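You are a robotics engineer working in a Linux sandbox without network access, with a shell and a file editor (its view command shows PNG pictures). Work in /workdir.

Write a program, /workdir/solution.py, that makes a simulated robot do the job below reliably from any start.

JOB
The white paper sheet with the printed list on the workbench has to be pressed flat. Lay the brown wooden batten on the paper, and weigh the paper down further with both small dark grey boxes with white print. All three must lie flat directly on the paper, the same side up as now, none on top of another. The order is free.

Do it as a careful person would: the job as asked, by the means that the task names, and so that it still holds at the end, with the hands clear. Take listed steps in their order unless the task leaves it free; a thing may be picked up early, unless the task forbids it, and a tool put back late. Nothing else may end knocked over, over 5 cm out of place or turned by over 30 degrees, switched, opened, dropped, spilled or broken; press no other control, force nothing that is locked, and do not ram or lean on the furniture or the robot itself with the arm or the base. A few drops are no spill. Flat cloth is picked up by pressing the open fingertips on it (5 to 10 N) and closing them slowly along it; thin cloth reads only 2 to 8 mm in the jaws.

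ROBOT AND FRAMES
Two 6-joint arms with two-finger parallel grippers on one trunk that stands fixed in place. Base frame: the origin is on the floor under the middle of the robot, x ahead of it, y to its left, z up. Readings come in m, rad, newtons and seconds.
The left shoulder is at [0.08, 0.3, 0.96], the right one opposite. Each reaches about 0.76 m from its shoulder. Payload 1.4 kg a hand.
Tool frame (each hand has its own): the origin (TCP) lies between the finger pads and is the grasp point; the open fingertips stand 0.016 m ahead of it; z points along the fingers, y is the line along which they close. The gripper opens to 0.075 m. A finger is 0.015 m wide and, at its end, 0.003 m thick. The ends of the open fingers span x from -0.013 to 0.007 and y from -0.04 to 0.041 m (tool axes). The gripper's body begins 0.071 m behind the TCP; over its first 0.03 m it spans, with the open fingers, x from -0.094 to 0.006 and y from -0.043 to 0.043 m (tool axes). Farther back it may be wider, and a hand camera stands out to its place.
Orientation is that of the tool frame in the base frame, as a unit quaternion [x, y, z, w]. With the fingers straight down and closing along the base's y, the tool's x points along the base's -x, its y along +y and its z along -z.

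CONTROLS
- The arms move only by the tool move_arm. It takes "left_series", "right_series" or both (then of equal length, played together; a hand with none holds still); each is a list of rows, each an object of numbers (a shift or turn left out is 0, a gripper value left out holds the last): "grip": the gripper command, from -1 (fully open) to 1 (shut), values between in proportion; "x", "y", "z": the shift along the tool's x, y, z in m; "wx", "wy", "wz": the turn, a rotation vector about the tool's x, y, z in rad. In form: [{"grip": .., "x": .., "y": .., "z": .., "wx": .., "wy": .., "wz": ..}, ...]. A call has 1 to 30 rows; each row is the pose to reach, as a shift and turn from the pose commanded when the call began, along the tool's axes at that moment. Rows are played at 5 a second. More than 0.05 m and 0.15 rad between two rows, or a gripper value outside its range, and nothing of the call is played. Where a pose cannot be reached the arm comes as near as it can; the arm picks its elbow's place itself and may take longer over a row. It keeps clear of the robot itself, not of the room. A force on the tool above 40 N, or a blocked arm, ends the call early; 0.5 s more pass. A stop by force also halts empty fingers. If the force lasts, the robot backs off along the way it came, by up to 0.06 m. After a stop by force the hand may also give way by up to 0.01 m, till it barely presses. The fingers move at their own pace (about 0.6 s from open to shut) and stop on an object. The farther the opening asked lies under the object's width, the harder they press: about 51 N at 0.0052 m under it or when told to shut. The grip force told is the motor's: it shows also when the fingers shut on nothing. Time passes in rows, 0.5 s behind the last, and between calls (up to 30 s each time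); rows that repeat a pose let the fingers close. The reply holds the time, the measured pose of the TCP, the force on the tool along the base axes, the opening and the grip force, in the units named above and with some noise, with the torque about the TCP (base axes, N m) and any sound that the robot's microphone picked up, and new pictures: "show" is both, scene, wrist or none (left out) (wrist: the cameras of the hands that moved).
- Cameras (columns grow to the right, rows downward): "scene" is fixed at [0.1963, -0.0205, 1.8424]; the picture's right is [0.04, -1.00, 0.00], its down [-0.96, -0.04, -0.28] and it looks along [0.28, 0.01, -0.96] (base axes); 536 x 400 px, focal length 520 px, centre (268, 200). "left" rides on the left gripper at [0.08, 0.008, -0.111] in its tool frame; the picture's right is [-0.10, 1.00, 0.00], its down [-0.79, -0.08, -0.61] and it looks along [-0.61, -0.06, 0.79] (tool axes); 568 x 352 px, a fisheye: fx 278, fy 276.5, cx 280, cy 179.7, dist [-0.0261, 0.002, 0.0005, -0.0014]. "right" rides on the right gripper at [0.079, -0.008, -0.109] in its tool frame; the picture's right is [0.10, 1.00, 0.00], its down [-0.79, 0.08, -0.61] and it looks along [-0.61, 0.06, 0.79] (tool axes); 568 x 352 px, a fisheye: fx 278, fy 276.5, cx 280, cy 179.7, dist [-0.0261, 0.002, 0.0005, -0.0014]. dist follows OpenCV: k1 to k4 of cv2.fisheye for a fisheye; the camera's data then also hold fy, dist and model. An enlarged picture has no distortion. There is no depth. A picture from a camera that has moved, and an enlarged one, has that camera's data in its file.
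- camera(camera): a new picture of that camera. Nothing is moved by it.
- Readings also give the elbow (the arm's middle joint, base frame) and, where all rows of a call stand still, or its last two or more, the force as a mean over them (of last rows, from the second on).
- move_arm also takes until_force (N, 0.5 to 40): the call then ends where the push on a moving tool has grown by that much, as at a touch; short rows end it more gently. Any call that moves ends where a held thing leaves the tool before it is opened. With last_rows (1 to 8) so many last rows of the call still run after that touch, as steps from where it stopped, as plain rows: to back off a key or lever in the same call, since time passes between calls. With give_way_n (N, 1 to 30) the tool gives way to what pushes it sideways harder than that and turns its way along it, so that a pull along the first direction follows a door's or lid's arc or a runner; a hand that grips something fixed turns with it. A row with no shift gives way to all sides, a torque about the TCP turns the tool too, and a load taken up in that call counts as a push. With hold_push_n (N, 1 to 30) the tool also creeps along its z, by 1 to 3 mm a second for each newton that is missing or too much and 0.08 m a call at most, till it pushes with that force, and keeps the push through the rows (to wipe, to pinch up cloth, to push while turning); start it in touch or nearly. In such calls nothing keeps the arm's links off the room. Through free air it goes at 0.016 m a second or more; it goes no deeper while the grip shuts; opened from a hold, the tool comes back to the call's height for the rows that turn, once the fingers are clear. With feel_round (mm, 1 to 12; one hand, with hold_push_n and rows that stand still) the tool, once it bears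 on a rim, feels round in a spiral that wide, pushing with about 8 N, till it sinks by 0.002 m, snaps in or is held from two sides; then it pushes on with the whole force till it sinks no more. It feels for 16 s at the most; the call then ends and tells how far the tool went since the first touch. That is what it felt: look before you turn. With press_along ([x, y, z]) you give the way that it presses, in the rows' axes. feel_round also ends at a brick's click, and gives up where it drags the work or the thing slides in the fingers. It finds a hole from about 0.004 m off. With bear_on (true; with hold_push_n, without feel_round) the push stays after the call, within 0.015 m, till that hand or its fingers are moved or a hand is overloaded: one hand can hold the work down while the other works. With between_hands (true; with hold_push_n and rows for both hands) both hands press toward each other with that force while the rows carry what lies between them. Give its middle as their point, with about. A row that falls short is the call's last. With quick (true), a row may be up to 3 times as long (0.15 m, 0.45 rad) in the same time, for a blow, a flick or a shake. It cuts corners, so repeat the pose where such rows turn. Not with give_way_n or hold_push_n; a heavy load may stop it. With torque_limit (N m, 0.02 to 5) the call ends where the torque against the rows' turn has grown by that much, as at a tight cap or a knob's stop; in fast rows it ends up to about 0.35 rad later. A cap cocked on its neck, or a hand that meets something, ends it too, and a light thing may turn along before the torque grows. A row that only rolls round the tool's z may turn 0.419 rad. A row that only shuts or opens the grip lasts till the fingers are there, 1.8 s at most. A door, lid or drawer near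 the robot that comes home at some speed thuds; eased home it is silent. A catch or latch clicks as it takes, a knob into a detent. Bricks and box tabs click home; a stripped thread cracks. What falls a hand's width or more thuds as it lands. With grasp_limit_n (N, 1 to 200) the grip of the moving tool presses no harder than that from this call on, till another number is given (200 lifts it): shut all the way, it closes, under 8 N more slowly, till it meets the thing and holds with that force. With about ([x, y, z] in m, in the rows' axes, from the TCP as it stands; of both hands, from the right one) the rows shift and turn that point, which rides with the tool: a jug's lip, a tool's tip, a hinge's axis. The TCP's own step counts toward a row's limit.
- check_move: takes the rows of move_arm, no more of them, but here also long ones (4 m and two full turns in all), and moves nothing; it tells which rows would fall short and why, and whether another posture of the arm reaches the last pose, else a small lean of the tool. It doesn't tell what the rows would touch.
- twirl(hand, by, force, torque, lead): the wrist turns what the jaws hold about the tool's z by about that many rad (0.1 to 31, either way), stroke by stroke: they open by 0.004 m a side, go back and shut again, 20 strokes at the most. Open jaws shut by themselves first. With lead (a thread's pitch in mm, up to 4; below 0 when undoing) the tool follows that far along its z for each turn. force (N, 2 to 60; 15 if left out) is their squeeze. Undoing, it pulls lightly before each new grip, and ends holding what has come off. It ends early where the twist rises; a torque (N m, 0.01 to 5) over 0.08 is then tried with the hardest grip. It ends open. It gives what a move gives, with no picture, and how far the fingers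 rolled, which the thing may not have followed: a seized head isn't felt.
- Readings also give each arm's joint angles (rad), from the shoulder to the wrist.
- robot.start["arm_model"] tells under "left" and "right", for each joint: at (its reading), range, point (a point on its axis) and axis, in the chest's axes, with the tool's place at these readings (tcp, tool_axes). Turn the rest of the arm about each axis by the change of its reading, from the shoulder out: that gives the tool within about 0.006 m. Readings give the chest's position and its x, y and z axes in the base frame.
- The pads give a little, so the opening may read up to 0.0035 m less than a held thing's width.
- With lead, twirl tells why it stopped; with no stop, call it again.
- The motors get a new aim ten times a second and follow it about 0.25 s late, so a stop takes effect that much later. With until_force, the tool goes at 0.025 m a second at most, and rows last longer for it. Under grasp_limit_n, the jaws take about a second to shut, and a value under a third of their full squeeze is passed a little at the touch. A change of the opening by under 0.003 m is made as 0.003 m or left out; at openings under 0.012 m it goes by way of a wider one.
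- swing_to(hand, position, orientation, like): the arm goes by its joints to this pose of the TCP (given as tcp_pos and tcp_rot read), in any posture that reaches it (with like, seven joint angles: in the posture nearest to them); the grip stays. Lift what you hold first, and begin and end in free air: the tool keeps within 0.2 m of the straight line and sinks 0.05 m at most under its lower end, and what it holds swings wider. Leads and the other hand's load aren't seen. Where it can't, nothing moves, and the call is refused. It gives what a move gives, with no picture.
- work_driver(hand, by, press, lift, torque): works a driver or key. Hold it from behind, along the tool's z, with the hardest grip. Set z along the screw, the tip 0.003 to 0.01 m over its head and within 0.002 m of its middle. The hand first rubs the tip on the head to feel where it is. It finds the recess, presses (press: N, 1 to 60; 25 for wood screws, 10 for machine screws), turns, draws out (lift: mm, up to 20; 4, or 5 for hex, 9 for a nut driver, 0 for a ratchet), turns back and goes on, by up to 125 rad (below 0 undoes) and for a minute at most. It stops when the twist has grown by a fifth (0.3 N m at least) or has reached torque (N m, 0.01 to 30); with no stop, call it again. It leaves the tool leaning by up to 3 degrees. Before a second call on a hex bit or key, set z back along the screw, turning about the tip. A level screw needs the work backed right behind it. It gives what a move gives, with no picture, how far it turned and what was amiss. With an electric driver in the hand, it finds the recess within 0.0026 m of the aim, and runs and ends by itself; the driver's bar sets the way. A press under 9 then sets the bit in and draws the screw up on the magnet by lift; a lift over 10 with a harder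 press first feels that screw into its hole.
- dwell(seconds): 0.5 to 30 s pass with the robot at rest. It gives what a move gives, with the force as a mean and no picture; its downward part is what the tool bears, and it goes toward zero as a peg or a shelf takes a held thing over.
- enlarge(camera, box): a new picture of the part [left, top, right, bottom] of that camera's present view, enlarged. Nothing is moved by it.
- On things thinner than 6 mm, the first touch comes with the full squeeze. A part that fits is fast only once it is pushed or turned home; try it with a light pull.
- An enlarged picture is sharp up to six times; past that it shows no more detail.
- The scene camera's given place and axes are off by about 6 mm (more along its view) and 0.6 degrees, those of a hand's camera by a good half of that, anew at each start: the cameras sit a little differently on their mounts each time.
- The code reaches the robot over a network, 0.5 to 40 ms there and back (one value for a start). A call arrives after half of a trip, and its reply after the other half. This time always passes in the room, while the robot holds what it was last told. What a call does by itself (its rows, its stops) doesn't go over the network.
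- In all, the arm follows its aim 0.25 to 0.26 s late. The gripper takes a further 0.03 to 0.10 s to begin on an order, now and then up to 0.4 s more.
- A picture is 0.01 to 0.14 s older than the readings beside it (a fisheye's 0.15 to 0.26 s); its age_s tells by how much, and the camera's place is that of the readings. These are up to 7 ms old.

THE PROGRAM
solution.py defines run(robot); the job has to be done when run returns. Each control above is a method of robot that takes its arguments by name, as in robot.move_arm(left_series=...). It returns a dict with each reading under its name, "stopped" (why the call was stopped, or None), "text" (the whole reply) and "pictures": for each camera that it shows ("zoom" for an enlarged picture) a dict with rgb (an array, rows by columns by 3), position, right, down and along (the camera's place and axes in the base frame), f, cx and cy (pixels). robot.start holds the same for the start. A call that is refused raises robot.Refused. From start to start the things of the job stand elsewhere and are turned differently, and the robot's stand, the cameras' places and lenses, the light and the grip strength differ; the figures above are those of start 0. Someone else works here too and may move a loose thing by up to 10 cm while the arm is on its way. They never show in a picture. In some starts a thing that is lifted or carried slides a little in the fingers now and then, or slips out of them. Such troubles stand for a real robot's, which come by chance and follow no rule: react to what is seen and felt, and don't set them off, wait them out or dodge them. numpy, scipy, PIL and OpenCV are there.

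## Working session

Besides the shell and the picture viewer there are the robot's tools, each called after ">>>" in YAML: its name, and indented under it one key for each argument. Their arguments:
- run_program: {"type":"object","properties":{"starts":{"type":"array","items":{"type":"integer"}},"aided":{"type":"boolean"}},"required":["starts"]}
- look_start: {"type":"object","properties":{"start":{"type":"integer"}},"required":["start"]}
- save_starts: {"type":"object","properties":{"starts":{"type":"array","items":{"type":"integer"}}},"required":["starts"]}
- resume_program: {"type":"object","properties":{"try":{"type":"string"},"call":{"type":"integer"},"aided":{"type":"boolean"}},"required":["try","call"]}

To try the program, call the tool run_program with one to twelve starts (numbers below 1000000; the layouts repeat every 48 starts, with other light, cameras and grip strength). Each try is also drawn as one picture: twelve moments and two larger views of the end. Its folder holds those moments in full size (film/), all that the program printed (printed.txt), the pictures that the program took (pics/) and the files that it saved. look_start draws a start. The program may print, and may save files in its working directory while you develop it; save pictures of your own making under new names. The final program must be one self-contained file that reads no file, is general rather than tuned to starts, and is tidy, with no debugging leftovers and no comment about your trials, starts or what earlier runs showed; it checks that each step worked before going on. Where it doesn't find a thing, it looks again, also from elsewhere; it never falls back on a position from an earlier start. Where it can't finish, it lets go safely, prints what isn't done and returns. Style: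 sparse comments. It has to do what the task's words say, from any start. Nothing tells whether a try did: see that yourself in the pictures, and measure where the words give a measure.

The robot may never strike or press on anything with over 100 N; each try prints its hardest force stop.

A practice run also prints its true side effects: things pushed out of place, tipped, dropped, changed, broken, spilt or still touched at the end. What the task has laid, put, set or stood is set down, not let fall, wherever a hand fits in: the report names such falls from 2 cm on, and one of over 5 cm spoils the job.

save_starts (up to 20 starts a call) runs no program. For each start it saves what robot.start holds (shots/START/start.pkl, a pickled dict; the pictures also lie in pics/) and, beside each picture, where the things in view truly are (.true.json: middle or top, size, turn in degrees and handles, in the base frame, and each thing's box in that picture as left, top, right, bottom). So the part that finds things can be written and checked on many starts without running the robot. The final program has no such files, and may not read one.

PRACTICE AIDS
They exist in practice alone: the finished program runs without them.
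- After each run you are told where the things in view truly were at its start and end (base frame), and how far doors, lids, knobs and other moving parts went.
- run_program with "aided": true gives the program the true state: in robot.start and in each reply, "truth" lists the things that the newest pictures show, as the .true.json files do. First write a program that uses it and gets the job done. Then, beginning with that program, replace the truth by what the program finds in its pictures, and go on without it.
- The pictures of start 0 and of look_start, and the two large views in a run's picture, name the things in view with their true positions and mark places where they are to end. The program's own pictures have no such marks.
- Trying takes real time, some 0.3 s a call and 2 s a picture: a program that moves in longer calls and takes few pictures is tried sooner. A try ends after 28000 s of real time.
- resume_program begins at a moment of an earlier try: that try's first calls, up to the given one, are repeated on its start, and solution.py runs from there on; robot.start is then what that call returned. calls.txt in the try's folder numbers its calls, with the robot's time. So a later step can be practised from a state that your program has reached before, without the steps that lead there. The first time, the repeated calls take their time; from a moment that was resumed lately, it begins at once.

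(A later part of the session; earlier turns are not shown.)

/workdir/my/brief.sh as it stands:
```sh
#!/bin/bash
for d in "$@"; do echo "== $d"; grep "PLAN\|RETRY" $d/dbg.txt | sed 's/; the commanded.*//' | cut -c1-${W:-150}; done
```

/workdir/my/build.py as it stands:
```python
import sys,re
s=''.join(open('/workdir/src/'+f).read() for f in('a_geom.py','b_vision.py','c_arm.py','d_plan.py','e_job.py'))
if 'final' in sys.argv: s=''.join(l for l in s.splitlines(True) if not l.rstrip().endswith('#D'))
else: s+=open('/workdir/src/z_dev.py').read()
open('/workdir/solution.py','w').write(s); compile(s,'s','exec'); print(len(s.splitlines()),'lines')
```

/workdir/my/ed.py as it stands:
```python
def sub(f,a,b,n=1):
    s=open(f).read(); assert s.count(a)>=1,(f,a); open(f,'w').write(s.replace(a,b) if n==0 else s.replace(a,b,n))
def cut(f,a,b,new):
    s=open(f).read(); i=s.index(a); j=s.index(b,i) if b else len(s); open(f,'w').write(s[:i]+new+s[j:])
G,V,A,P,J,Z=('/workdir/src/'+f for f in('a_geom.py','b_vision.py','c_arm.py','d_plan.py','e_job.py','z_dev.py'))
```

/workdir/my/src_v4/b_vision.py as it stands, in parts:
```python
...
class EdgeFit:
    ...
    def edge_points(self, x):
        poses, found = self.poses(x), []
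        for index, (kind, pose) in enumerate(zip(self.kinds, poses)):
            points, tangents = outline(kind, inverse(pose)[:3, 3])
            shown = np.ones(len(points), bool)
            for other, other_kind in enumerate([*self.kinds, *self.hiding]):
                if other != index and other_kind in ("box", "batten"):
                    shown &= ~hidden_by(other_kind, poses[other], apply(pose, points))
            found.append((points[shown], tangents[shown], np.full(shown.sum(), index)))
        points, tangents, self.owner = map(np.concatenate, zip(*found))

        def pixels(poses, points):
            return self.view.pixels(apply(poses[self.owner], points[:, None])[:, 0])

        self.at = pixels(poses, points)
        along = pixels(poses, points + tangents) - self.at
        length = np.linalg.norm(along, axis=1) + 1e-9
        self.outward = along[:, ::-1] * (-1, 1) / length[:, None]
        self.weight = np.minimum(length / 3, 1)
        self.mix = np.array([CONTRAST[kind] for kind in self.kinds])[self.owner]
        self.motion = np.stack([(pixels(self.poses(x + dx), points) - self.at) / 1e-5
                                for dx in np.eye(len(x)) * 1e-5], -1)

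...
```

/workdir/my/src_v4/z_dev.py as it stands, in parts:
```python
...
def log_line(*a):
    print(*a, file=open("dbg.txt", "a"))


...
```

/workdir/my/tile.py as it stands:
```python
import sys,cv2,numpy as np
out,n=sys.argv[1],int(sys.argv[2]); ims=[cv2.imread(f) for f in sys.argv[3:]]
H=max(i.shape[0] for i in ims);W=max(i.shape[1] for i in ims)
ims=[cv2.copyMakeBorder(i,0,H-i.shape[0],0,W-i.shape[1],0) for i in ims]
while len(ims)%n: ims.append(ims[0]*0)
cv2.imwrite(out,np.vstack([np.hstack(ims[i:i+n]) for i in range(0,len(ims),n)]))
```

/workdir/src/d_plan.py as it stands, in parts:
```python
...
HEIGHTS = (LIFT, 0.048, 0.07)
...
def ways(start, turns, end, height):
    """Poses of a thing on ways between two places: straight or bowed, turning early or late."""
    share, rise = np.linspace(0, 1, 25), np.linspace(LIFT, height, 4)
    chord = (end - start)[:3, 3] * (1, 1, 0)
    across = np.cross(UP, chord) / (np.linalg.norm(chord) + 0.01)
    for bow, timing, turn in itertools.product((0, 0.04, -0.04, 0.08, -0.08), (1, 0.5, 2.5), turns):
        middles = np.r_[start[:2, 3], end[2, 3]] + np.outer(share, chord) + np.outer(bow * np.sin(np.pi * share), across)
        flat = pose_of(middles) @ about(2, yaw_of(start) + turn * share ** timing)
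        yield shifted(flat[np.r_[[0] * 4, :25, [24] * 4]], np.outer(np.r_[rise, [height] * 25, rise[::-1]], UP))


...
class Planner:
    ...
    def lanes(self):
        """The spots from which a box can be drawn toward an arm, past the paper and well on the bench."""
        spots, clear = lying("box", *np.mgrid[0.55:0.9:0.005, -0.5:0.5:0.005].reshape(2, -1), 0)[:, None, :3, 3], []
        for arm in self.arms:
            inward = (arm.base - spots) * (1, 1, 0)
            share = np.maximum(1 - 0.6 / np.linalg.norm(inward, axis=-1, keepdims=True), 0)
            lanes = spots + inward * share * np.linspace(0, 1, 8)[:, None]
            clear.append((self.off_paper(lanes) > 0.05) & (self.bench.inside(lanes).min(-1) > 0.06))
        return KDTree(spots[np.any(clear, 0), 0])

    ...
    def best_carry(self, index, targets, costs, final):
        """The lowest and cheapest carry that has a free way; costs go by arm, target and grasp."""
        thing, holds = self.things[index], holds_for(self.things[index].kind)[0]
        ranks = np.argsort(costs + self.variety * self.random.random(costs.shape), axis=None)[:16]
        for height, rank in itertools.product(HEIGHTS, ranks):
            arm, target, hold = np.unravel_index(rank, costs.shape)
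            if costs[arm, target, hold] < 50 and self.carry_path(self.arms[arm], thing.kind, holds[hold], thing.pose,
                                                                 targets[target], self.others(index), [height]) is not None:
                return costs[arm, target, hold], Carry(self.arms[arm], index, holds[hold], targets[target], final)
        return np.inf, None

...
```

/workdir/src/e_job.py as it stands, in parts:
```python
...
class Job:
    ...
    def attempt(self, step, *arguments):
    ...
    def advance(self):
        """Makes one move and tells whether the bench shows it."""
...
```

View /workdir/my/t.png

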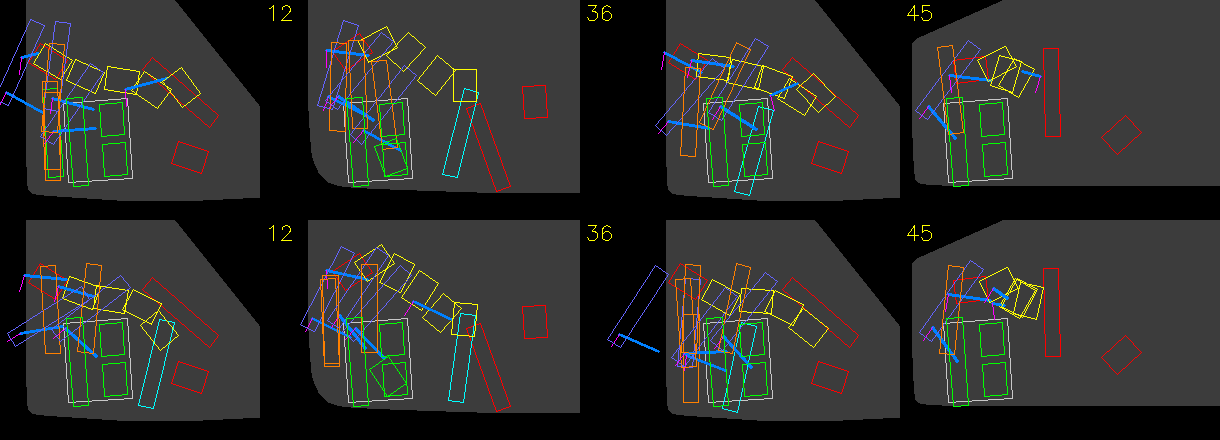

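>>> run_program:
  starts: [45,36,12,39,93,84,60]
  aided: true

```text
start 45: the program crashed; ended at 441 s after 172 calls; force stops 0; side effects: brad box is still touched; picture: runs/024_start45/film.png
truly, at the start (base frame, m): rough batten middle [0.719, 0.045, 0.895], turned -179.0 degrees; punch list middle [0.598, 0.23, 0.881], its own corners [[0.493, 0.303, 0.88], [0.504, 0.143, 0.88], [0.703, 0.157, 0.88], [0.692, 0.317, 0.88]], 100% lying open; one-inch brad box middle [0.613, -0.129, 0.897], turned 133.0 degrees; one-inch brad box middle [0.774, 0.247, 0.897], turned -83.0 degrees; screwdriver middle [0.56, -0.68, 0.892], turned -90.0 degrees; laser measure button middle [0.706, -0.52, 0.911], slid to -0.0 (shut 0.0, open 0.003); moisture meter button middle [0.767, -0.39, 0.909], slid to -0.0 (shut 0.0, open 0.003); laser measure middle [0.72, -0.52, 0.894], turned -90.0 degrees; moisture meter middle [0.787, -0.39, 0.893], turned -90.0 degrees
truly, at the end (base frame, m): rough batten middle [0.595, 0.281, 0.895], turned -176.0 degrees; punch list middle [0.598, 0.23, 0.88], its own corners [[0.493, 0.303, 0.88], [0.504, 0.143, 0.88], [0.704, 0.158, 0.88], [0.692, 0.317, 0.88]], 100% lying open; one-inch brad box middle [0.646, 0.194, 0.909], turned -176.0 degrees; one-inch brad box middle [0.55, 0.187, 0.897], turned 4.0 degrees; battery charger middle [0.98, 0.19, 0.904], turned -90.0 degrees; radio volume knob middle [0.891, -0.038, 1.012], turned to 0.0 degrees (shut 0.0, open 240.0); screwdriver middle [0.56, -0.68, 0.892], turned -90.0 degrees
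truly, parts that move: laser measure button slides from 0 (shut) to 3 (open) mm: -0 at the start, -0 to -0 on the way, -0 at the end; moisture meter button slides from 0 (shut) to 3 (open) mm: -0 at the start, -0 to -0 on the way, -0 at the end; radio volume knob turns from 0 (shut) to 240 (open) degrees: 0 at the start, 0 to 0 on the way, 0 at the end; radio tuning knob turns from 0 (shut) to 240 (open) degrees: 60 at the start, 60 to 60 on the way, 60 at the end; radio aerial turns from 0 (shut) to 90 (open) degrees: -0 at the start, -0 to -0 on the way, -0 at the end
 last):
  File "<frozen runpy>", line 203, in _run_module_as_main
  File "<frozen runpy>", line 88, in _run_code
  File "solution.py", line 1409, in run
    _run(robot)
    ~~~~^^^^^^^
  File "solution.py", line 1370, in run
    job.work()
    ~~~~~~~~^^
  File "solution.py", line 1364, in work
    self.setbacks = 0 if self.advance() else self.setbacks + 1
                         ~~~~~~~~~~~~^^
  File "solution.py", line 1351, in advance
    made = self.attempt(self.make, move)
  File "solution.py", line 1320, in attempt
    step(*arguments)
    ~~~~^^^^^^^^^^^^
  File "solution.py", line 1285, in make
    self.set_down(arm, self.carry(move))
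                       ~~~~~~~~~~^^^^^^
  File "solution.py", line 1258, in carry
    self.check_hold(arm, -1 if final and beside is None else beside)
    ~~~~~~~~~~~~~~~^^^^^^^^^^^^^^^^^^^^^^^^^^^^^^^^^^^^^^^^^^^^^^^^^
  File "solution.py", line 1216, in check_hold
    self.held = index, arm.find_in_hand(view, held, self.things[:index] + self.things[index + 1:])
                       ~~~~~~~~~~~~~~~~^^^^^^^^^^^^^^^^^^^^^^^^^^^^^^^^^^^^^^^^^^^^^^^^^^^^^^^^^^^
  File "solution.py", line 641, in find_in_hand
    options = (0.5, held.pose), fitted(0, 0), fitted(0.016, 0.16)
                                              ~~~~~~^^^^^^^^^^^^^
  File "solution.py", line 636, in fitted
    spread(0.005, 0.001, 0.005, 0.015, 0.05, 0.015), [other.kind for other in others]).run((7, 4, 2))
                                                                                       ~~~^^^^^^^^^^^
  File "solution.py", line 261, in run
    found = self.search(found, blur, 0.4 ** level)
  File "solution.py", line 234, in search
    score = np.tanh(self.contrast(blurred(self.rgb, 0.6 * blur), at, blur) / 0.4) @ self.weight
                    ~~~~~~~~~~~~~^^^^^^^^^^^^^^^^^^^^^^^^^^^^^^^^^^^^^^^^^
  File "solution.py", line 225, in contrast
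    inner, outer = sample(rgb, at - self.outward * reach), sample(rgb, at + self.outward * reach)
                   ~~~~~~^^^^^^^^^^^^^^^^^^^^^^^^^^^^^^^^
  File "solution.py", line 145, in sample
    return cv2.remap(image, pixels.astype(np.float32), None, cv2.INTER_LINEAR)
           ~~~~~~~~~^^^^^^^^^^^^^^^^^^^^^^^^^^^^^^^^^^^^^^^^^^^^^^^^^^^^^^^^^^
cv2.error: OpenCV(4.12.0) /io/opencv/modules/imgproc/src/imgwarp.cpp:1703: error: (-215:Assertion failed) !_map1.empty() in function 'remap'

start 36: the program crashed; ended at 486 s after 186 calls; force stops 0; side effects: brad box is still touched; picture: runs/024_start36/film.png
truly, at the start (base frame, m): rough batten middle [0.719, -0.177, 0.895], turned 49.0 degrees; punch list middle [0.598, 0.03, 0.881], its own corners [[0.493, 0.103, 0.88], [0.504, -0.057, 0.88], [0.703, -0.043, 0.88], [0.692, 0.117, 0.88]], 100% lying open; one-inch brad box middle [0.556, -0.2, 0.897], turned -108.0 degrees; one-inch brad box middle [0.796, 0.155, 0.897], turned 58.0 degrees; moisture meter button middle [0.727, -0.59, 0.909], slid to -0.0 (shut 0.0, open 0.003); moisture meter middle [0.747, -0.59, 0.893], turned -90.0 degrees
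truly, at the end (base frame, m): rough batten middle [0.592, 0.08, 0.895], turned 4.0 degrees; punch list middle [0.597, 0.03, 0.88], its own corners [[0.492, 0.103, 0.88], [0.503, -0.057, 0.88], [0.703, -0.043, 0.88], [0.691, 0.117, 0.88]], 100% lying open; one-inch brad box middle [0.548, -0.014, 0.897], turned -177.0 degrees; one-inch brad box middle [0.649, -0.005, 0.91], turned 4.0 degrees; battery charger middle [0.98, -0.01, 0.904], turned -90.0 degrees; radio volume knob middle [0.891, -0.238, 1.012], turned to 0.0 degrees (shut 0.0, open 240.0)
truly, parts that move: moisture meter button slides from 0 (shut) to 3 (open) mm: -0 at the start, -0 to -0 on the way, -0 at the end; radio volume knob turns from 0 (shut) to 240 (open) degrees: 0 at the start, 0 to 0 on the way, 0 at the end; radio aerial turns from 0 (shut) to 90 (open) degrees: -0 at the start, -0 to -0 on the way, -0 at the end; radio tuning knob turns from 0 (shut) to 240 (open) degrees: 60 at the start, 60 to 60 on the way, 60 at the end
 last):
  File "<frozen runpy>", line 203, in _run_module_as_main
  File "<frozen runpy>", line 88, in _run_code
  File "solution.py", line 1409, in run
    _run(robot)
    ~~~~^^^^^^^
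  File "solution.py", line 1370, in run
    job.work()
    ~~~~~~~~^^
  File "solution.py", line 1364, in work
    self.setbacks = 0 if self.advance() else self.setbacks + 1
                         ~~~~~~~~~~~~^^
  File "solution.py", line 1351, in advance
    made = self.attempt(self.make, move)
  File "solution.py", line 1320, in attempt
    step(*arguments)
    ~~~~^^^^^^^^^^^^
  File "solution.py", line 1285, in make
    self.set_down(arm, self.carry(move))
                       ~~~~~~~~~~^^^^^^
  File "solution.py", line 1258, in carry
    self.check_hold(arm, -1 if final and beside is None else beside)
    ~~~~~~~~~~~~~~~^^^^^^^^^^^^^^^^^^^^^^^^^^^^^^^^^^^^^^^^^^^^^^^^^
  File "solution.py", line 1216, in check_hold
    self.held = index, arm.find_in_hand(view, held, self.things[:index] + self.things[index + 1:])
                       ~~~~~~~~~~~~~~~~^^^^^^^^^^^^^^^^^^^^^^^^^^^^^^^^^^^^^^^^^^^^^^^^^^^^^^^^^^^
  File "solution.py", line 641, in find_in_hand
    options = (0.5, held.pose), fitted(0, 0), fitted(0.016, 0.16)
                                              ~~~~~~^^^^^^^^^^^^^
  File "solution.py", line 636, in fitted
    spread(0.005, 0.001, 0.005, 0.015, 0.05, 0.015), [other.kind for other in others]).run((7, 4, 2))
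                                                                                       ~~~^^^^^^^^^^^
  File "solution.py", line 261, in run
    found = self.search(found, blur, 0.4 ** level)
  File "solution.py", line 234, in search
    score = np.tanh(self.contrast(blurred(self.rgb, 0.6 * blur), at, blur) / 0.4) @ self.weight
                    ~~~~~~~~~~~~~^^^^^^^^^^^^^^^^^^^^^^^^^^^^^^^^^^^^^^^^^
  File "solution.py", line 225, in contrast
    inner, outer = sample(rgb, at - self.outward * reach), sample(rgb, at + self.outward * reach)
                   ~~~~~~^^^^^^^^^^^^^^^^^^^^^^^^^^^^^^^^
  File "solution.py", line 145, in sample
    return cv2.remap(image, pixels.astype(np.float32), None, cv2.INTER_LINEAR)
           ~~~~~~~~~^^^^^^^^^^^^^^^^^^^^^^^^^^^^^^^^^^^^^^^^^^^^^^^^^^^^^^^^^^
cv2.error: OpenCV(4.12.0) /io/opencv/modules/imgproc/src/imgwarp.cpp:1703: error: (-215:Assertion failed) !_map1.empty() in function 'remap'

start 12: the program crashed; ended at 535 s after 217 calls; force stops 0; side effects: brad box is still touched; picture: runs/024_start12/film.png
truly, at the start (base frame, m): rough batten middle [0.581, -0.146, 0.895], turned -160.0 degrees; punch list middle [0.598, 0.13, 0.881], its own corners [[0.493, 0.203, 0.88], [0.504, 0.043, 0.88], [0.703, 0.057, 0.88], [0.692, 0.217, 0.88]], 100% lying open; one-inch brad box middle [0.695, -0.262, 0.897], turned 4.0 degrees; one-inch brad box middle [0.82, 0.194, 0.897], turned 124.0 degrees; moisture meter button middle [0.692, -0.551, 0.909], slid to -0.0 (shut 0.0, open 0.003); moisture meter middle [0.712, -0.551, 0.893], turned -90.0 degrees; laser measure button middle [0.706, -0.62, 0.911], slid to -0.0 (shut 0.0, open 0.003)
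truly, at the end (base frame, m): rough batten middle [0.719, -0.056, 0.895], turned -175.0 degrees; punch list middle [0.599, 0.132, 0.88], its own corners [[0.494, 0.204, 0.88], [0.506, 0.044, 0.88], [0.705, 0.059, 0.88], [0.693, 0.219, 0.88]], 100% lying open; one-inch brad box middle [0.553, 0.097, 0.897], turned 19.0 degrees; one-inch brad box middle [0.647, 0.096, 0.908], turned -176.0 degrees; battery charger middle [0.98, 0.09, 0.904], turned -90.0 degrees; radio volume knob middle [0.891, -0.138, 1.012], turned to 0.0 degrees (shut 0.0, open 240.0)
truly, parts that move: moisture meter button slides from 0 (shut) to 3 (open) mm: -0 at the start, -0 to -0 on the way, -0 at the end; laser measure button slides from 0 (shut) to 3 (open) mm: -0 at the start, -0 to -0 on the way, -0 at the end; radio volume knob turns from 0 (shut) to 240 (open) degrees: 0 at the start, 0 to 0 on the way, 0 at the end; radio tuning knob turns from 0 (shut) to 240 (open) degrees: 60 at the start, 60 to 60 on the way, 60 at the end; outlet reset button slides from 0 (shut) to 3 (open) mm: -0 at the start, -0 to -0 on the way, -0 at the end; outlet test button slides from 0 (shut) to 3 (open) mm: -0 at the start, -0 to -0 on the way, -0 at the end; radio aerial turns from 0 (shut) to 90 (open) degrees: -0 at the start, -0 to -0 on the way, -0 at the end
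 last):
  File "<frozen runpy>", line 203, in _run_module_as_main
  File "<frozen runpy>", line 88, in _run_code
  File "solution.py", line 1409, in run
    _run(robot)
    ~~~~^^^^^^^
  File "solution.py", line 1370, in run
    job.work()
    ~~~~~~~~^^
  File "solution.py", line 1364, in work
    self.setbacks = 0 if self.advance() else self.setbacks + 1
                         ~~~~~~~~~~~~^^
  File "solution.py", line 1351, in advance
    made = self.attempt(self.make, move)
  File "solution.py", line 1320, in attempt
    step(*arguments)
    ~~~~^^^^^^^^^^^^
  File "solution.py", line 1285, in make
    self.set_down(arm, self.carry(move))
                       ~~~~~~~~~~^^^^^^
  File "solution.py", line 1258, in carry
    self.check_hold(arm, -1 if final and beside is None else beside)
    ~~~~~~~~~~~~~~~^^^^^^^^^^^^^^^^^^^^^^^^^^^^^^^^^^^^^^^^^^^^^^^^^
  File "solution.py", line 1216, in check_hold
    self.held = index, arm.find_in_hand(view, held, self.things[:index] + self.things[index + 1:])
                       ~~~~~~~~~~~~~~~~^^^^^^^^^^^^^^^^^^^^^^^^^^^^^^^^^^^^^^^^^^^^^^^^^^^^^^^^^^^
  File "solution.py", line 641, in find_in_hand
    options = (0.5, held.pose), fitted(0, 0), fitted(0.016, 0.16)
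                                              ~~~~~~^^^^^^^^^^^^^
  File "solution.py", line 636, in fitted
    spread(0.005, 0.001, 0.005, 0.015, 0.05, 0.015), [other.kind for other in others]).run((7, 4, 2))
                                                                                       ~~~^^^^^^^^^^^
  File "solution.py", line 261, in run
    found = self.search(found, blur, 0.4 ** level)
  File "solution.py", line 234, in search
    score = np.tanh(self.contrast(blurred(self.rgb, 0.6 * blur), at, blur) / 0.4) @ self.weight
                    ~~~~~~~~~~~~~^^^^^^^^^^^^^^^^^^^^^^^^^^^^^^^^^^^^^^^^^
  File "solution.py", line 225, in contrast
    inner, outer = sample(rgb, at - self.outward * reach), sample(rgb, at + self.outward * reach)
                   ~~~~~~^^^^^^^^^^^^^^^^^^^^^^^^^^^^^^^^
  File "solution.py", line 145, in sample
    return cv2.remap(image, pixels.astype(np.float32), None, cv2.INTER_LINEAR)
           ~~~~~~~~~^^^^^^^^^^^^^^^^^^^^^^^^^^^^^^^^^^^^^^^^^^^^^^^^^^^^^^^^^^
cv2.error: OpenCV(4.12.0) /io/opencv/modules/imgproc/src/imgwarp.cpp:1703: error: (-215:Assertion failed) !_map1.empty() in function 'remap'

start 39: the program ran to its end; ended at 504 s after 212 calls; force stops 0; side effects: none; picture: runs/024_start39/film.png
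truly, at the start (base frame, m): rough batten middle [0.567, -0.032, 0.895], turned 174.0 degrees; punch list middle [0.598, 0.13, 0.881], its own corners [[0.493, 0.203, 0.88], [0.504, 0.043, 0.88], [0.703, 0.057, 0.88], [0.692, 0.217, 0.88]], 100% lying open; one-inch brad box middle [0.691, -0.224, 0.897], turned 177.0 degrees; one-inch brad box middle [0.781, -0.002, 0.897], turned 160.0 degrees; moisture meter button middle [0.692, -0.521, 0.909], slid to -0.0 (shut 0.0, open 0.003); moisture meter middle [0.712, -0.521, 0.893], turned -90.0 degrees; laser measure button middle [0.706, -0.62, 0.911], slid to -0.0 (shut 0.0, open 0.003)
truly, at the end (base frame, m): rough batten middle [0.601, 0.187, 0.895], turned -174.0 degrees; punch list middle [0.605, 0.137, 0.88], its own corners [[0.497, 0.206, 0.88], [0.514, 0.047, 0.88], [0.713, 0.069, 0.88], [0.696, 0.228, 0.88]], 100% lying open; one-inch brad box middle [0.659, 0.105, 0.897], turned -174.0 degrees; one-inch brad box middle [0.561, 0.102, 0.897], turned -158.0 degrees; moisture meter button middle [0.692, -0.521, 0.909], slid to -0.0 (shut 0.0, open 0.003); moisture meter middle [0.712, -0.521, 0.893], turned -90.0 degrees
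truly, parts that move: moisture meter button slides from 0 (shut) to 3 (open) mm: -0 at the start, -0 to -0 on the way, -0 at the end; laser measure button slides from 0 (shut) to 3 (open) mm: -0 at the start, -0 to -0 on the way, -0 at the end; radio volume knob turns from 0 (shut) to 240 (open) degrees: 0 at the start, 0 to 0 on the way, 0 at the end; radio tuning knob turns from 0 (shut) to 240 (open) degrees: 60 at the start, 60 to 60 on the way, 60 at the end; radio aerial turns from 0 (shut) to 90 (open) degrees: -0 at the start, -0 to -0 on the way, -0 at the end
Trying anew: stopped in row 7 (left hand): the held thing left the tool; the commanded pose is now the measured one
Trying anew: stopped in row 6 (right hand): the held thing left the tool; the commanded pose is now the measured one
Trying anew: stopped in row 18 (right hand): the held thing left the tool; the commanded pose is now the measured one
The batten and both boxes lie on the paper.

start 93: the program crashed; ended at 610 s after 231 calls; force stops 0; side effects: brad box is still touched; picture: runs/024_start93/film.png
truly, at the start (base frame, m): rough batten middle [0.719, 0.045, 0.895], turned -179.0 degrees; punch list middle [0.598, 0.23, 0.881], its own corners [[0.493, 0.303, 0.88], [0.504, 0.143, 0.88], [0.703, 0.157, 0.88], [0.692, 0.317, 0.88]], 100% lying open; one-inch brad box middle [0.613, -0.129, 0.897], turned 133.0 degrees; one-inch brad box middle [0.774, 0.247, 0.897], turned -83.0 degrees; screwdriver middle [0.56, -0.68, 0.892], turned -90.0 degrees; laser measure button middle [0.706, -0.52, 0.911], slid to -0.0 (shut 0.0, open 0.003); moisture meter button middle [0.767, -0.39, 0.909], slid to -0.0 (shut 0.0, open 0.003); laser measure middle [0.72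, -0.52, 0.894], turned -90.0 degrees; moisture meter middle [0.787, -0.39, 0.893], turned -90.0 degrees
truly, at the end (base frame, m): rough batten middle [0.598, 0.28, 0.895], turned -175.0 degrees; punch list middle [0.6, 0.23, 0.88], its own corners [[0.494, 0.302, 0.88], [0.507, 0.142, 0.88], [0.706, 0.158, 0.88], [0.693, 0.317, 0.88]], 100% lying open; one-inch brad box middle [0.65, 0.196, 0.908], turned -176.0 degrees; one-inch brad box middle [0.554, 0.186, 0.897], turned 3.0 degrees; battery charger middle [0.98, 0.19, 0.904], turned -90.0 degrees; radio volume knob middle [0.891, -0.038, 1.012], turned to 0.0 degrees (shut 0.0, open 240.0); screwdriver middle [0.56, -0.68, 0.892], turned -90.0 degrees
truly, parts that move: laser measure button slides from 0 (shut) to 3 (open) mm: -0 at the start, -0 to -0 on the way, -0 at the end; moisture meter button slides from 0 (shut) to 3 (open) mm: -0 at the start, -0 to -0 on the way, -0 at the end; radio volume knob turns from 0 (shut) to 240 (open) degrees: 0 at the start, 0 to 0 on the way, 0 at the end; radio tuning knob turns from 0 (shut) to 240 (open) degrees: 60 at the start, 60 to 60 on the way, 60 at the end; radio aerial turns from 0 (shut) to 90 (open) degrees: -0 at the start, -0 to -0 on the way, -0 at the end; outlet reset button slides from 0 (shut) to 3 (open) mm: -0 at the start, -0 to -0 on the way, -0 at the end
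 last):
  File "<frozen runpy>", line 203, in _run_module_as_main
  File "<frozen runpy>", line 88, in _run_code
  File "solution.py", line 1409, in run
    _run(robot)
    ~~~~^^^^^^^
  File "solution.py", line 1370, in run
    job.work()
    ~~~~~~~~^^
  File "solution.py", line 1364, in work
    self.setbacks = 0 if self.advance() else self.setbacks + 1
                         ~~~~~~~~~~~~^^
  File "solution.py", line 1351, in advance
    made = self.attempt(self.make, move)
  File "solution.py", line 1320, in attempt
    step(*arguments)
    ~~~~^^^^^^^^^^^^
  File "solution.py", line 1285, in make
    self.set_down(arm, self.carry(move))
                       ~~~~~~~~~~^^^^^^
  File "solution.py", line 1258, in carry
    self.check_hold(arm, -1 if final and beside is None else beside)
    ~~~~~~~~~~~~~~~^^^^^^^^^^^^^^^^^^^^^^^^^^^^^^^^^^^^^^^^^^^^^^^^^
  File "solution.py", line 1216, in check_hold
    self.held = index, arm.find_in_hand(view, held, self.things[:index] + self.things[index + 1:])
                       ~~~~~~~~~~~~~~~~^^^^^^^^^^^^^^^^^^^^^^^^^^^^^^^^^^^^^^^^^^^^^^^^^^^^^^^^^^^
  File "solution.py", line 641, in find_in_hand
    options = (0.5, held.pose), fitted(0, 0), fitted(0.016, 0.16)
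                                              ~~~~~~^^^^^^^^^^^^^
  File "solution.py", line 636, in fitted
    spread(0.005, 0.001, 0.005, 0.015, 0.05, 0.015), [other.kind for other in others]).run((7, 4, 2))
                                                                                       ~~~^^^^^^^^^^^
  File "solution.py", line 261, in run
    found = self.search(found, blur, 0.4 ** level)
  File "solution.py", line 234, in search
    score = np.tanh(self.contrast(blurred(self.rgb, 0.6 * blur), at, blur) / 0.4) @ self.weight
                    ~~~~~~~~~~~~~^^^^^^^^^^^^^^^^^^^^^^^^^^^^^^^^^^^^^^^^^
  File "solution.py", line 225, in contrast
    inner, outer = sample(rgb, at - self.outward * reach), sample(rgb, at + self.outward * reach)
                   ~~~~~~^^^^^^^^^^^^^^^^^^^^^^^^^^^^^^^^
  File "solution.py", line 145, in sample
    return cv2.remap(image, pixels.astype(np.float32), None, cv2.INTER_LINEAR)
           ~~~~~~~~~^^^^^^^^^^^^^^^^^^^^^^^^^^^^^^^^^^^^^^^^^^^^^^^^^^^^^^^^^^
cv2.error: OpenCV(4.12.0) /io/opencv/modules/imgproc/src/imgwarp.cpp:1703: error: (-215:Assertion failed) !_map1.empty() in function 'remap'

start 84: the program ran to its end; ended at 700 s after 270 calls; force stops 0; side effects: none; picture: runs/024_start84/film.png
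truly, at the start (base frame, m): rough batten middle [0.719, -0.177, 0.895], turned 49.0 degrees; punch list middle [0.598, 0.03, 0.881], its own corners [[0.493, 0.103, 0.88], [0.504, -0.057, 0.88], [0.703, -0.043, 0.88], [0.692, 0.117, 0.88]], 100% lying open; one-inch brad box middle [0.556, -0.2, 0.897], turned -108.0 degrees; one-inch brad box middle [0.796, 0.155, 0.897], turned 58.0 degrees; moisture meter button middle [0.727, -0.59, 0.909], slid to -0.0 (shut 0.0, open 0.003); moisture meter middle [0.747, -0.59, 0.893], turned -90.0 degrees
truly, at the end (base frame, m): rough batten middle [0.597, 0.079, 0.895], turned 4.0 degrees; punch list middle [0.598, 0.03, 0.88], its own corners [[0.493, 0.103, 0.88], [0.504, -0.057, 0.88], [0.704, -0.043, 0.88], [0.692, 0.117, 0.88]], 100% lying open; one-inch brad box middle [0.548, -0.013, 0.897], turned -176.0 degrees; one-inch brad box middle [0.644, 0.005, 0.897], turned 19.0 degrees
truly, parts that move: moisture meter button slides from 0 (shut) to 3 (open) mm: -0 at the start, -0 to -0 on the way, -0 at the end; radio volume knob turns from 0 (shut) to 240 (open) degrees: 0 at the start, 0 to 0 on the way, 0 at the end; radio tuning knob turns from 0 (shut) to 240 (open) degrees: 60 at the start, 60 to 60 on the way, 60 at the end; radio aerial turns from 0 (shut) to 90 (open) degrees: -0 at the start, -0 to -0 on the way, -0 at the end
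Trying anew: the box is not where it was
The batten and both boxes lie on the paper.

start 60: the program ran to its end; ended at 405 s after 145 calls; force stops 0; side effects: rough stick was dropped, not set down; rough batten was let fall 6 cm into its place; picture: runs/024_start60/film.png
truly, at the start (base frame, m): rough batten middle [0.581, -0.146, 0.895], turned -160.0 degrees; punch list middle [0.598, 0.13, 0.881], its own corners [[0.493, 0.203, 0.88], [0.504, 0.043, 0.88], [0.703, 0.057, 0.88], [0.692, 0.217, 0.88]], 100% lying open; one-inch brad box middle [0.695, -0.262, 0.897], turned 4.0 degrees; one-inch brad box middle [0.82, 0.194, 0.897], turned 124.0 degrees; moisture meter button middle [0.692, -0.551, 0.909], slid to -0.0 (shut 0.0, open 0.003); moisture meter middle [0.712, -0.551, 0.893], turned -90.0 degrees; laser measure button middle [0.706, -0.62, 0.911], slid to -0.0 (shut 0.0, open 0.003)
truly, at the end (base frame, m): rough batten middle [0.593, -0.026, 0.899], turned 159.0 degrees; punch list middle [0.598, 0.13, 0.881], its own corners [[0.493, 0.203, 0.88], [0.504, 0.043, 0.88], [0.703, 0.057, 0.88], [0.692, 0.217, 0.88]], 100% lying open; one-inch brad box middle [0.695, -0.262, 0.897], turned 4.0 degrees; one-inch brad box middle [0.829, 0.117, 0.897], turned 112.0 degrees; moisture meter middle [0.712, -0.551, 0.893], turned -90.0 degrees
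truly, parts that move: moisture meter button slides from 0 (shut) to 3 (open) mm: -0 at the start, -0 to -0 on the way, -0 at the end; laser measure button slides from 0 (shut) to 3 (open) mm: -0 at the start, -0 to -0 on the way, -0 at the end; radio volume knob turns from 0 (shut) to 240 (open) degrees: 0 at the start, 0 to 0 on the way, 0 at the end; outlet reset button slides from 0 (shut) to 3 (open) mm: -0 at the start, -0 to -0 on the way, -0 at the end; radio tuning knob turns from 0 (shut) to 240 (open) degrees: 60 at the start, 60 to 60 on the way, 60 at the end
Trying anew: stopped in row 5 (left hand): the held thing left the tool; the commanded pose is now the measured one
Trying anew: stopped in row 8 (left hand): the held thing left the tool; the commanded pose is now the measured one
Trying anew: the fingers missed the batten
Trying anew: the fingers missed the batten
Trying anew: the fingers missed the batten
Trying anew: the fingers missed the batten
Not done: a box does not lie on the paper; a box does not lie on the paper; a batten does not lie on the paper.
```

```bash
cd /workdir && for s in 60 12 36 84 45 93 39; do echo == $s; grep "PLAN\|RETRY\|carry height" runs/024_start$s/dbg.txt | sed 's/; the commanded.*//; s/ slack [-0-9]*//' | awk '/carry height/{h=int($3); next} {print $0, (h>40?"H" h:""); if($1=="PLAN")h=0}' | cut -c1-135 | head -14; done
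```

```text
== 60
PLAN 15 PUSH tip 56-41j way 143 len 105 box left tilt 68 (813,211,124) -> (810,119,126) got (822,133,112) 
PLAN 29 RELAY off 30 batten right tilt 45 (573,-129,20) -> (601,-59,168) got (602,-59,168) 
RETRY stopped in row 5 (left hand): the held thing left the tool H70
PLAN 52 RAKE tip 128+0j way 123 len 105 box left tilt 55 (822,133,112) -> (789,55,143) got (822,133,112) H70
RETRY stopped in row 8 (left hand): the held thing left the tool H70
PLAN 68 RAKE tip 140+7j way 123 len 105 box left tilt 55 (822,133,112) -> (790,56,143) got (822,133,112) H70
RETRY the fingers missed the batten 
PLAN 85 CARRY off 55 batten left tilt 50 (585,0,158) -> (738,271,179) got (585,1,156) 
RETRY the fingers missed the batten 
PLAN 101 RAKE tip 139+9j way 129 len 105 box left tilt 55 (822,133,112) -> (790,53,140) got (822,133,112) 
RETRY the fingers missed the batten 
PLAN 115 RAKE tip 131-0j way 127 len 105 box left tilt 55 (822,134,112) -> (790,56,141) got (822,133,112) 
RETRY the fingers missed the batten 
PLAN 129 CARRY off 30 batten left tilt 50 (582,-6,156) -> (735,266,178) got (581,-8,156) 
== 12
PLAN 15 RELAY off 30 batten right tilt 45 (586,-158,21) -> (594,-150,151) got (593,-149,151) 
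PLAN 36 PUSH tip 51-45j way 141 len 105 box left tilt 68 (823,183,125) -> (821,90,131) got (820,101,119) 
PLAN 54 RAKE tip 98-24j way 122 len 105 box left tilt 55 (820,101,119) -> (793,23,151) got (794,33,151) H70
PLAN 83 RELAY off 55 batten left tilt 50 (690,239,2) -> (631,-36,180) got (631,-37,180) 
PLAN 109 RAKE tip 8+125j way -50 len 105 box right tilt 55 (794,33,151) -> (762,116,173) got (772,101,161) 
PLAN 134 RAKE tip 8+128j way -50 len 45 box right tilt 55 (772,101,161) -> (756,130,167) got (766,113,163) 
PLAN 163 CARRY off 18 box right tilt 55 (700,-273,5) -> (560,86,19) got (558,86,19) 
PLAN 185 CARRY off 43 box left tilt 55 (766,113,163) -> (647,143,124) got (643,147,125) 
== 36
PLAN 15 PUSH tip 58+31j way -146 len 105 box left tilt 68 (781,156,59) -> (787,61,60) got (788,72,56) 
PLAN 29 RELAY off 55 batten right tilt 50 (706,-170,49) -> (619,-99,171) got (617,-95,171) H48
PLAN 52 RAKE tip 65+111j way -163 len 105 box left tilt 55 (788,72,56) -> (750,-11,58) got (760,10,61) H70
PLAN 80 RAKE tip 67+66j way 175 len 105 box left tilt 55 (760,10,61) -> (714,-72,62) got (725,-59,65) 
PLAN 105 RAKE tip 100+97j way -171 len 105 box left tilt 55 (725,-59,65) -> (686,-140,47) got (687,-119,49) 
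PLAN 130 CARRY off 0 box right tilt 39 (544,-194,72) -> (538,-10,4) got (536,-10,4) 
PLAN 153 CARRY off 55 batten left tilt 45 (717,143,178) -> (580,84,4) got (579,82,4) 
== 84
RETRY the box is not where it was 
PLAN 15 PUSH tip 60+18j way -164 len 105 box left tilt 68 (803,153,59) -> (794,64,81) got (867,130,59) 
PLAN 25 RELAY off 75 batten right tilt 50 (725,-184,49) -> (603,-125,163) got (605,-125,163) H48
PLAN 50 CARRY off 55 batten left tilt 50 (605,-125,163) -> (672,145,2) got (677,147,2) 
PLAN 71 RAKE tip 74+112j way -160 len 105 box left tilt 55 (867,130,59) -> (835,50,58) got (843,69,63) 
PLAN 101 RAKE tip 77+102j way 179 len 105 box left tilt 55 (843,69,63) -> (796,-12,59) got (806,-1,63) 
PLAN 127 RAKE tip 90+61j way 179 len 105 box left tilt 55 (806,-1,63) -> (752,-69,50) got (771,-52,53) 
PLAN 154 RAKE tip 85+87j way 173 len 105 box left tilt 55 (771,-52,53) -> (703,-114,46) got (719,-108,49) 
PLAN 179 RAKE tip 102+83j way 173 len 90 box left tilt 55 (719,-108,49) -> (659,-147,33) got (675,-141,36) 
PLAN 206 CARRY off 0 box right tilt 39 (561,-206,72) -> (555,-15,4) got (552,-16,4) 
PLAN 229 CARRY off 75 batten left tilt 50 (726,33,166) -> (599,78,4) got (599,77,4) 
PLAN 250 CARRY off 10 box right tilt 55 (675,-142,36) -> (648,1,19) got (649,2,19) 
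== 45
PLAN 15 PUSH tip 81-8j way 178 len 75 box left tilt 57 (780,238,97) -> (796,183,115) got (808,198,113) 
PLAN 29 RAKE tip 72-37j way 115 len 105 box left tilt 55 (808,198,113) -> (777,132,150) got (784,130,122) H70
RETRY the box is not where it was 
PLAN 57 RAKE tip 92-41j way 95 len 105 box left tilt 55 (784,130,122) -> (738,75,147) got (785,130,122) 
PLAN 77 RAKE tip 115-38j way 85 len 105 box left tilt 55 (785,130,122) -> (732,80,155) got (750,88,161) 
PLAN 105 PUSH tip -14+50j way -82 len 60 box left tilt 68 (750,88,161) -> (755,134,167) got (759,127,167) 
PLAN 119 CARRY off 75 batten left tilt 45 (743,263,173) -> (601,271,4) got (601,270,5) 
PLAN 139 CARRY off 43 box left tilt 55 (758,127,168) -> (559,177,5) got (558,176,5) 
== 93
PLAN 15 PUSH tip 62+2j way 167 len 105 box left tilt 68 (769,247,96) -> (780,168,122) got (794,173,118) 
PLAN 29 CARRY off 75 batten left tilt 50 (715,46,0) -> (736,297,1) got (745,299,1) H70
RETRY the box is not where it was 
PLAN 51 RAKE tip 121-20j way 96 len 105 box left tilt 55 (793,173,118) -> (752,122,159) got (794,173,118) 
RETRY stopped in row 7 (left hand): the held thing left the tool 
PLAN 71 RAKE tip 113-25j way 88 len 105 box left tilt 55 (794,173,118) -> (748,126,157) got (794,173,118) 
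PLAN 87 RAKE tip 109-24j way 87 len 105 box left tilt 55 (793,173,118) -> (749,127,156) got (767,137,156) 
PLAN 113 RAKE tip 65-82j way 76 len 105 box left tilt 55 (767,137,156) -> (711,69,143) got (724,75,145) 
PLAN 141 PUSH tip 21-58j way 116 len 30 box left tilt 57 (724,75,145) -> (725,57,151) got (726,57,151) 
RETRY the box is not where it was 
PLAN 155 PUSH tip -59+33j way -33 len 45 box right tilt 68 (726,57,151) -> (713,89,153) got (729,62,150) 
PLAN 165 PUSH tip -63+32j way -36 len 60 box right tilt 68 (729,62,150) -> (709,103,151) got (709,93,155) 
PLAN 179 CARRY off 55 batten left tilt 50 (735,259,173) -> (591,283,4) got (594,283,4) 
PLAN 199 CARRY off 27 box left tilt 55 (710,93,155) -> (549,189,4) got (549,188,3) 
== 39
PLAN 15 RAKE tip 79-104j way 69 len 105 box left tilt 55 (765,-2,160) -> (724,-78,170) got (738,-62,162) 
RETRY stopped in row 7 (left hand): the held thing left the tool 
PLAN 47 RAKE tip 106-57j way 77 len 105 box left tilt 55 (738,-62,162) -> (708,-142,179) got (738,-62,162) 
PLAN 62 RAKE tip 83-98j way 70 len 105 box left tilt 55 (738,-62,162) -> (699,-142,173) got (708,-137,166) 
PLAN 91 CARRY off 10 box right tilt 50 (677,-227,178) -> (549,110,36) got (546,109,37) H48
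PLAN 113 CARRY off 75 batten left tilt 50 (690,53,170) -> (581,188,6) got (585,189,6) H48
PLAN 133 CARRY off 10 box left tilt 55 (546,109,37) -> (641,104,7) got (642,105,7) 
RETRY stopped in row 6 (right hand): the held thing left the tool 
PLAN 155 CARRY off 43 box right tilt 55 (708,-136,166) -> (541,93,7) got (642,105,7) 
RETRY stopped in row 18 (right hand): the held thing left the tool 
PLAN 170 CARRY off 36 box right tilt 55 (701,-136,166) -> (542,93,7) got (642,105,7) 
PLAN 190 CARRY off 10 box right tilt 50 (596,-65,172) -> (545,102,21) got (543,102,22) 
```

View /workdir/runs/024_start60/film.png

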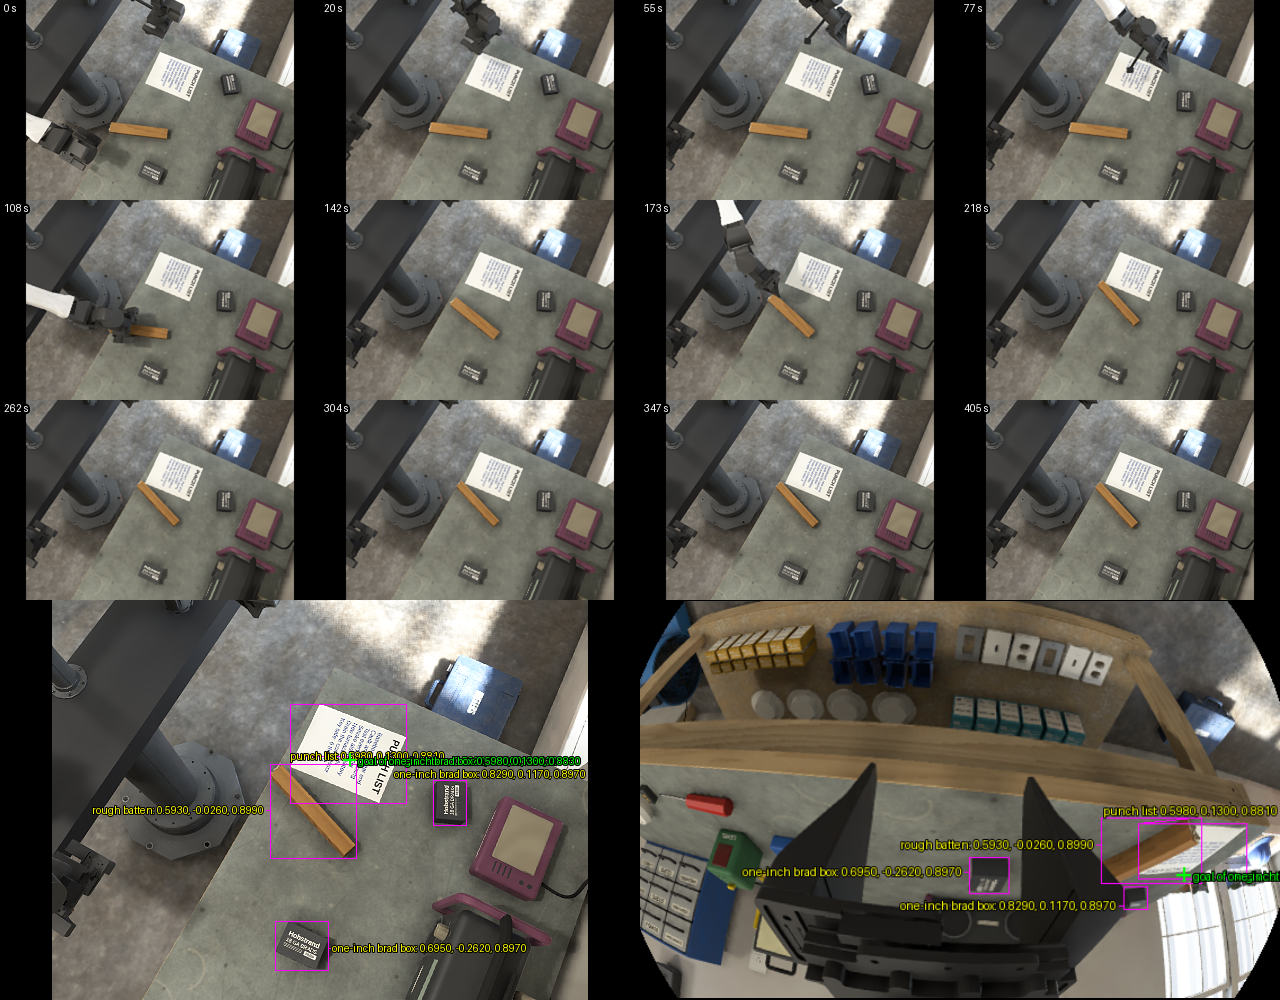

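```bash
cd /workdir/my && cat > /tmp/e.py <<'F'
from ed import *
sub(V,'''            found.append((points[shown], tangents[shown], np.full(shown.sum(), index)))
        points, tangents, self.owner = map(np.concatenate, zip(*found))''','''            found.append((points, tangents, shown, np.full(len(points), index)))
        points, tangents, shown, self.owner = map(np.concatenate, zip(*found))''')
sub(V,'self.weight = np.minimum(length / 3, 1)','self.weight = shown * np.minimum(length / 3, 1)')
sub(P,'(0, 0.04, -0.04, 0.08, -0.08)','(0, 0.04, -0.04, 0.08, -0.08, 0.14, -0.14)')
sub(P,'itertools.product(HEIGHTS, ranks)','itertools.product(HEIGHTS[:2], ranks)')
sub(P,'''        return KDTree(spots[np.any(clear, 0), 0])''','''        return KDTree(spots[np.any(clear, 0), 0]) if np.any(clear) else None''')
sub(J,'''        try:
            step(*arguments)
        except (Retry, self.robot.Refused) as reason:
            print(f"Trying anew: {reason}")
            log_line("RETRY", reason) #D
            return False
        return True
''','''        """Whether a step worked. No error may end the program while a hand holds something."""
        try:
            return step(*arguments) is not False
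        except Exception as reason:
            print(f"Trying anew: {reason}")
            log_line("RETRY", reason, "" if isinstance(reason, Retry) else "BUG " + __import__("traceback").format_exc()) #D
            return False
''')
sub(J,'0 if self.advance() else','0 if self.attempt(self.advance) else')
F
PYTHONPATH=. python3 /tmp/e.py && cd .. && python3 my/build.py; for s in 45 93; do grep -B3 "RETRY the box is not" runs/024_start$s/dbg.txt | grep "look v" | cut -c1-200; done
```

```text
1484 lines
   look v17 True err [ 2.34 -5.16  2.88] [-0.82 -0.84 -1.06] change [1.24 1.46 0.97] [ 0.22 -0.07  0.17] [ 14.  35. 109.] [ 37.  45. 116.]
   look v17 True err [-8.2   5.27  3.65] [-1.04 -1.04 -1.75] change [1.18 0.81 1.01] [-0.08 -0.03 -0.22] [ 31.   8. 124.] [ 41.  29. 124.]
   look v40 False err [-0.79 16.56 -4.21] [-1.93  1.38 -1.73] change [0. 0. 0.] [-0. -0. -0.] [ 1. 17.  0.  0.] [ 6. 71.  0.  0.]
```

```bash
cd /workdir && python3 my/tile.py /tmp/t.png 2 runs/024_start45/v017.jpg runs/024_start93/v017.jpg runs/024_start93/v040.jpg runs/024_start93/v039.jpg; grep -A1 "look v39\|look v40" runs/024_start93/dbg.txt | cut -c1-200;  grep -A1 "look v17" runs/024_start93/dbg.txt runs/024_start45/dbg.txt | grep truth | cut -c1-260
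```

```text
   look v39 True err [-0.82 14.96 -4.35] [-1.99  1.3  -1.71] change [ 3.38 11.78 -0.26] [ 1.18 -0.14  0.8 ] [16. 29.  0.  0.] [26. 74.  0.  0.]
       truth [('ten', [0.738, 0.258, 0.895], 174.0, 0), ('ist', [0.599, 0.23, 0.88], None, None), ('box', [0.613, -0.129, 0.897], 133.0, 0), ('box', [0.731, 0.058, 0.897], -29.0, 0)]
--
   look v40 False err [-0.79 16.56 -4.21] [-1.93  1.38 -1.73] change [0. 0. 0.] [-0. -0. -0.] [ 1. 17.  0.  0.] [ 6. 71.  0.  0.]
       truth [('ten', [0.738, 0.258, 0.895], 174.0, 0), ('ist', [0.599, 0.23, 0.88], None, None), ('box', [0.613, -0.129, 0.897], 133.0, 0), ('box', [0.731, 0.058, 0.897], -29.0, 0)]
runs/024_start93/dbg.txt-       truth [('ten', [0.757, 0.294, 0.925], 148.0, 0), ('ist', [0.598, 0.23, 0.881], None, None), ('box', [0.613, -0.129, 0.897], 133.0, 0), ('box', [0.797, 0.174, 0.897], -63.0, 0)]
runs/024_start45/dbg.txt-       truth [('ten', [0.764, 0.238, 0.923], 145.0, 1), ('ist', [0.598, 0.23, 0.881], None, None), ('box', [0.613, -0.129, 0.897], 133.0, 0), ('box', [0.776, 0.138, 0.897], -59.0, 0)]
```

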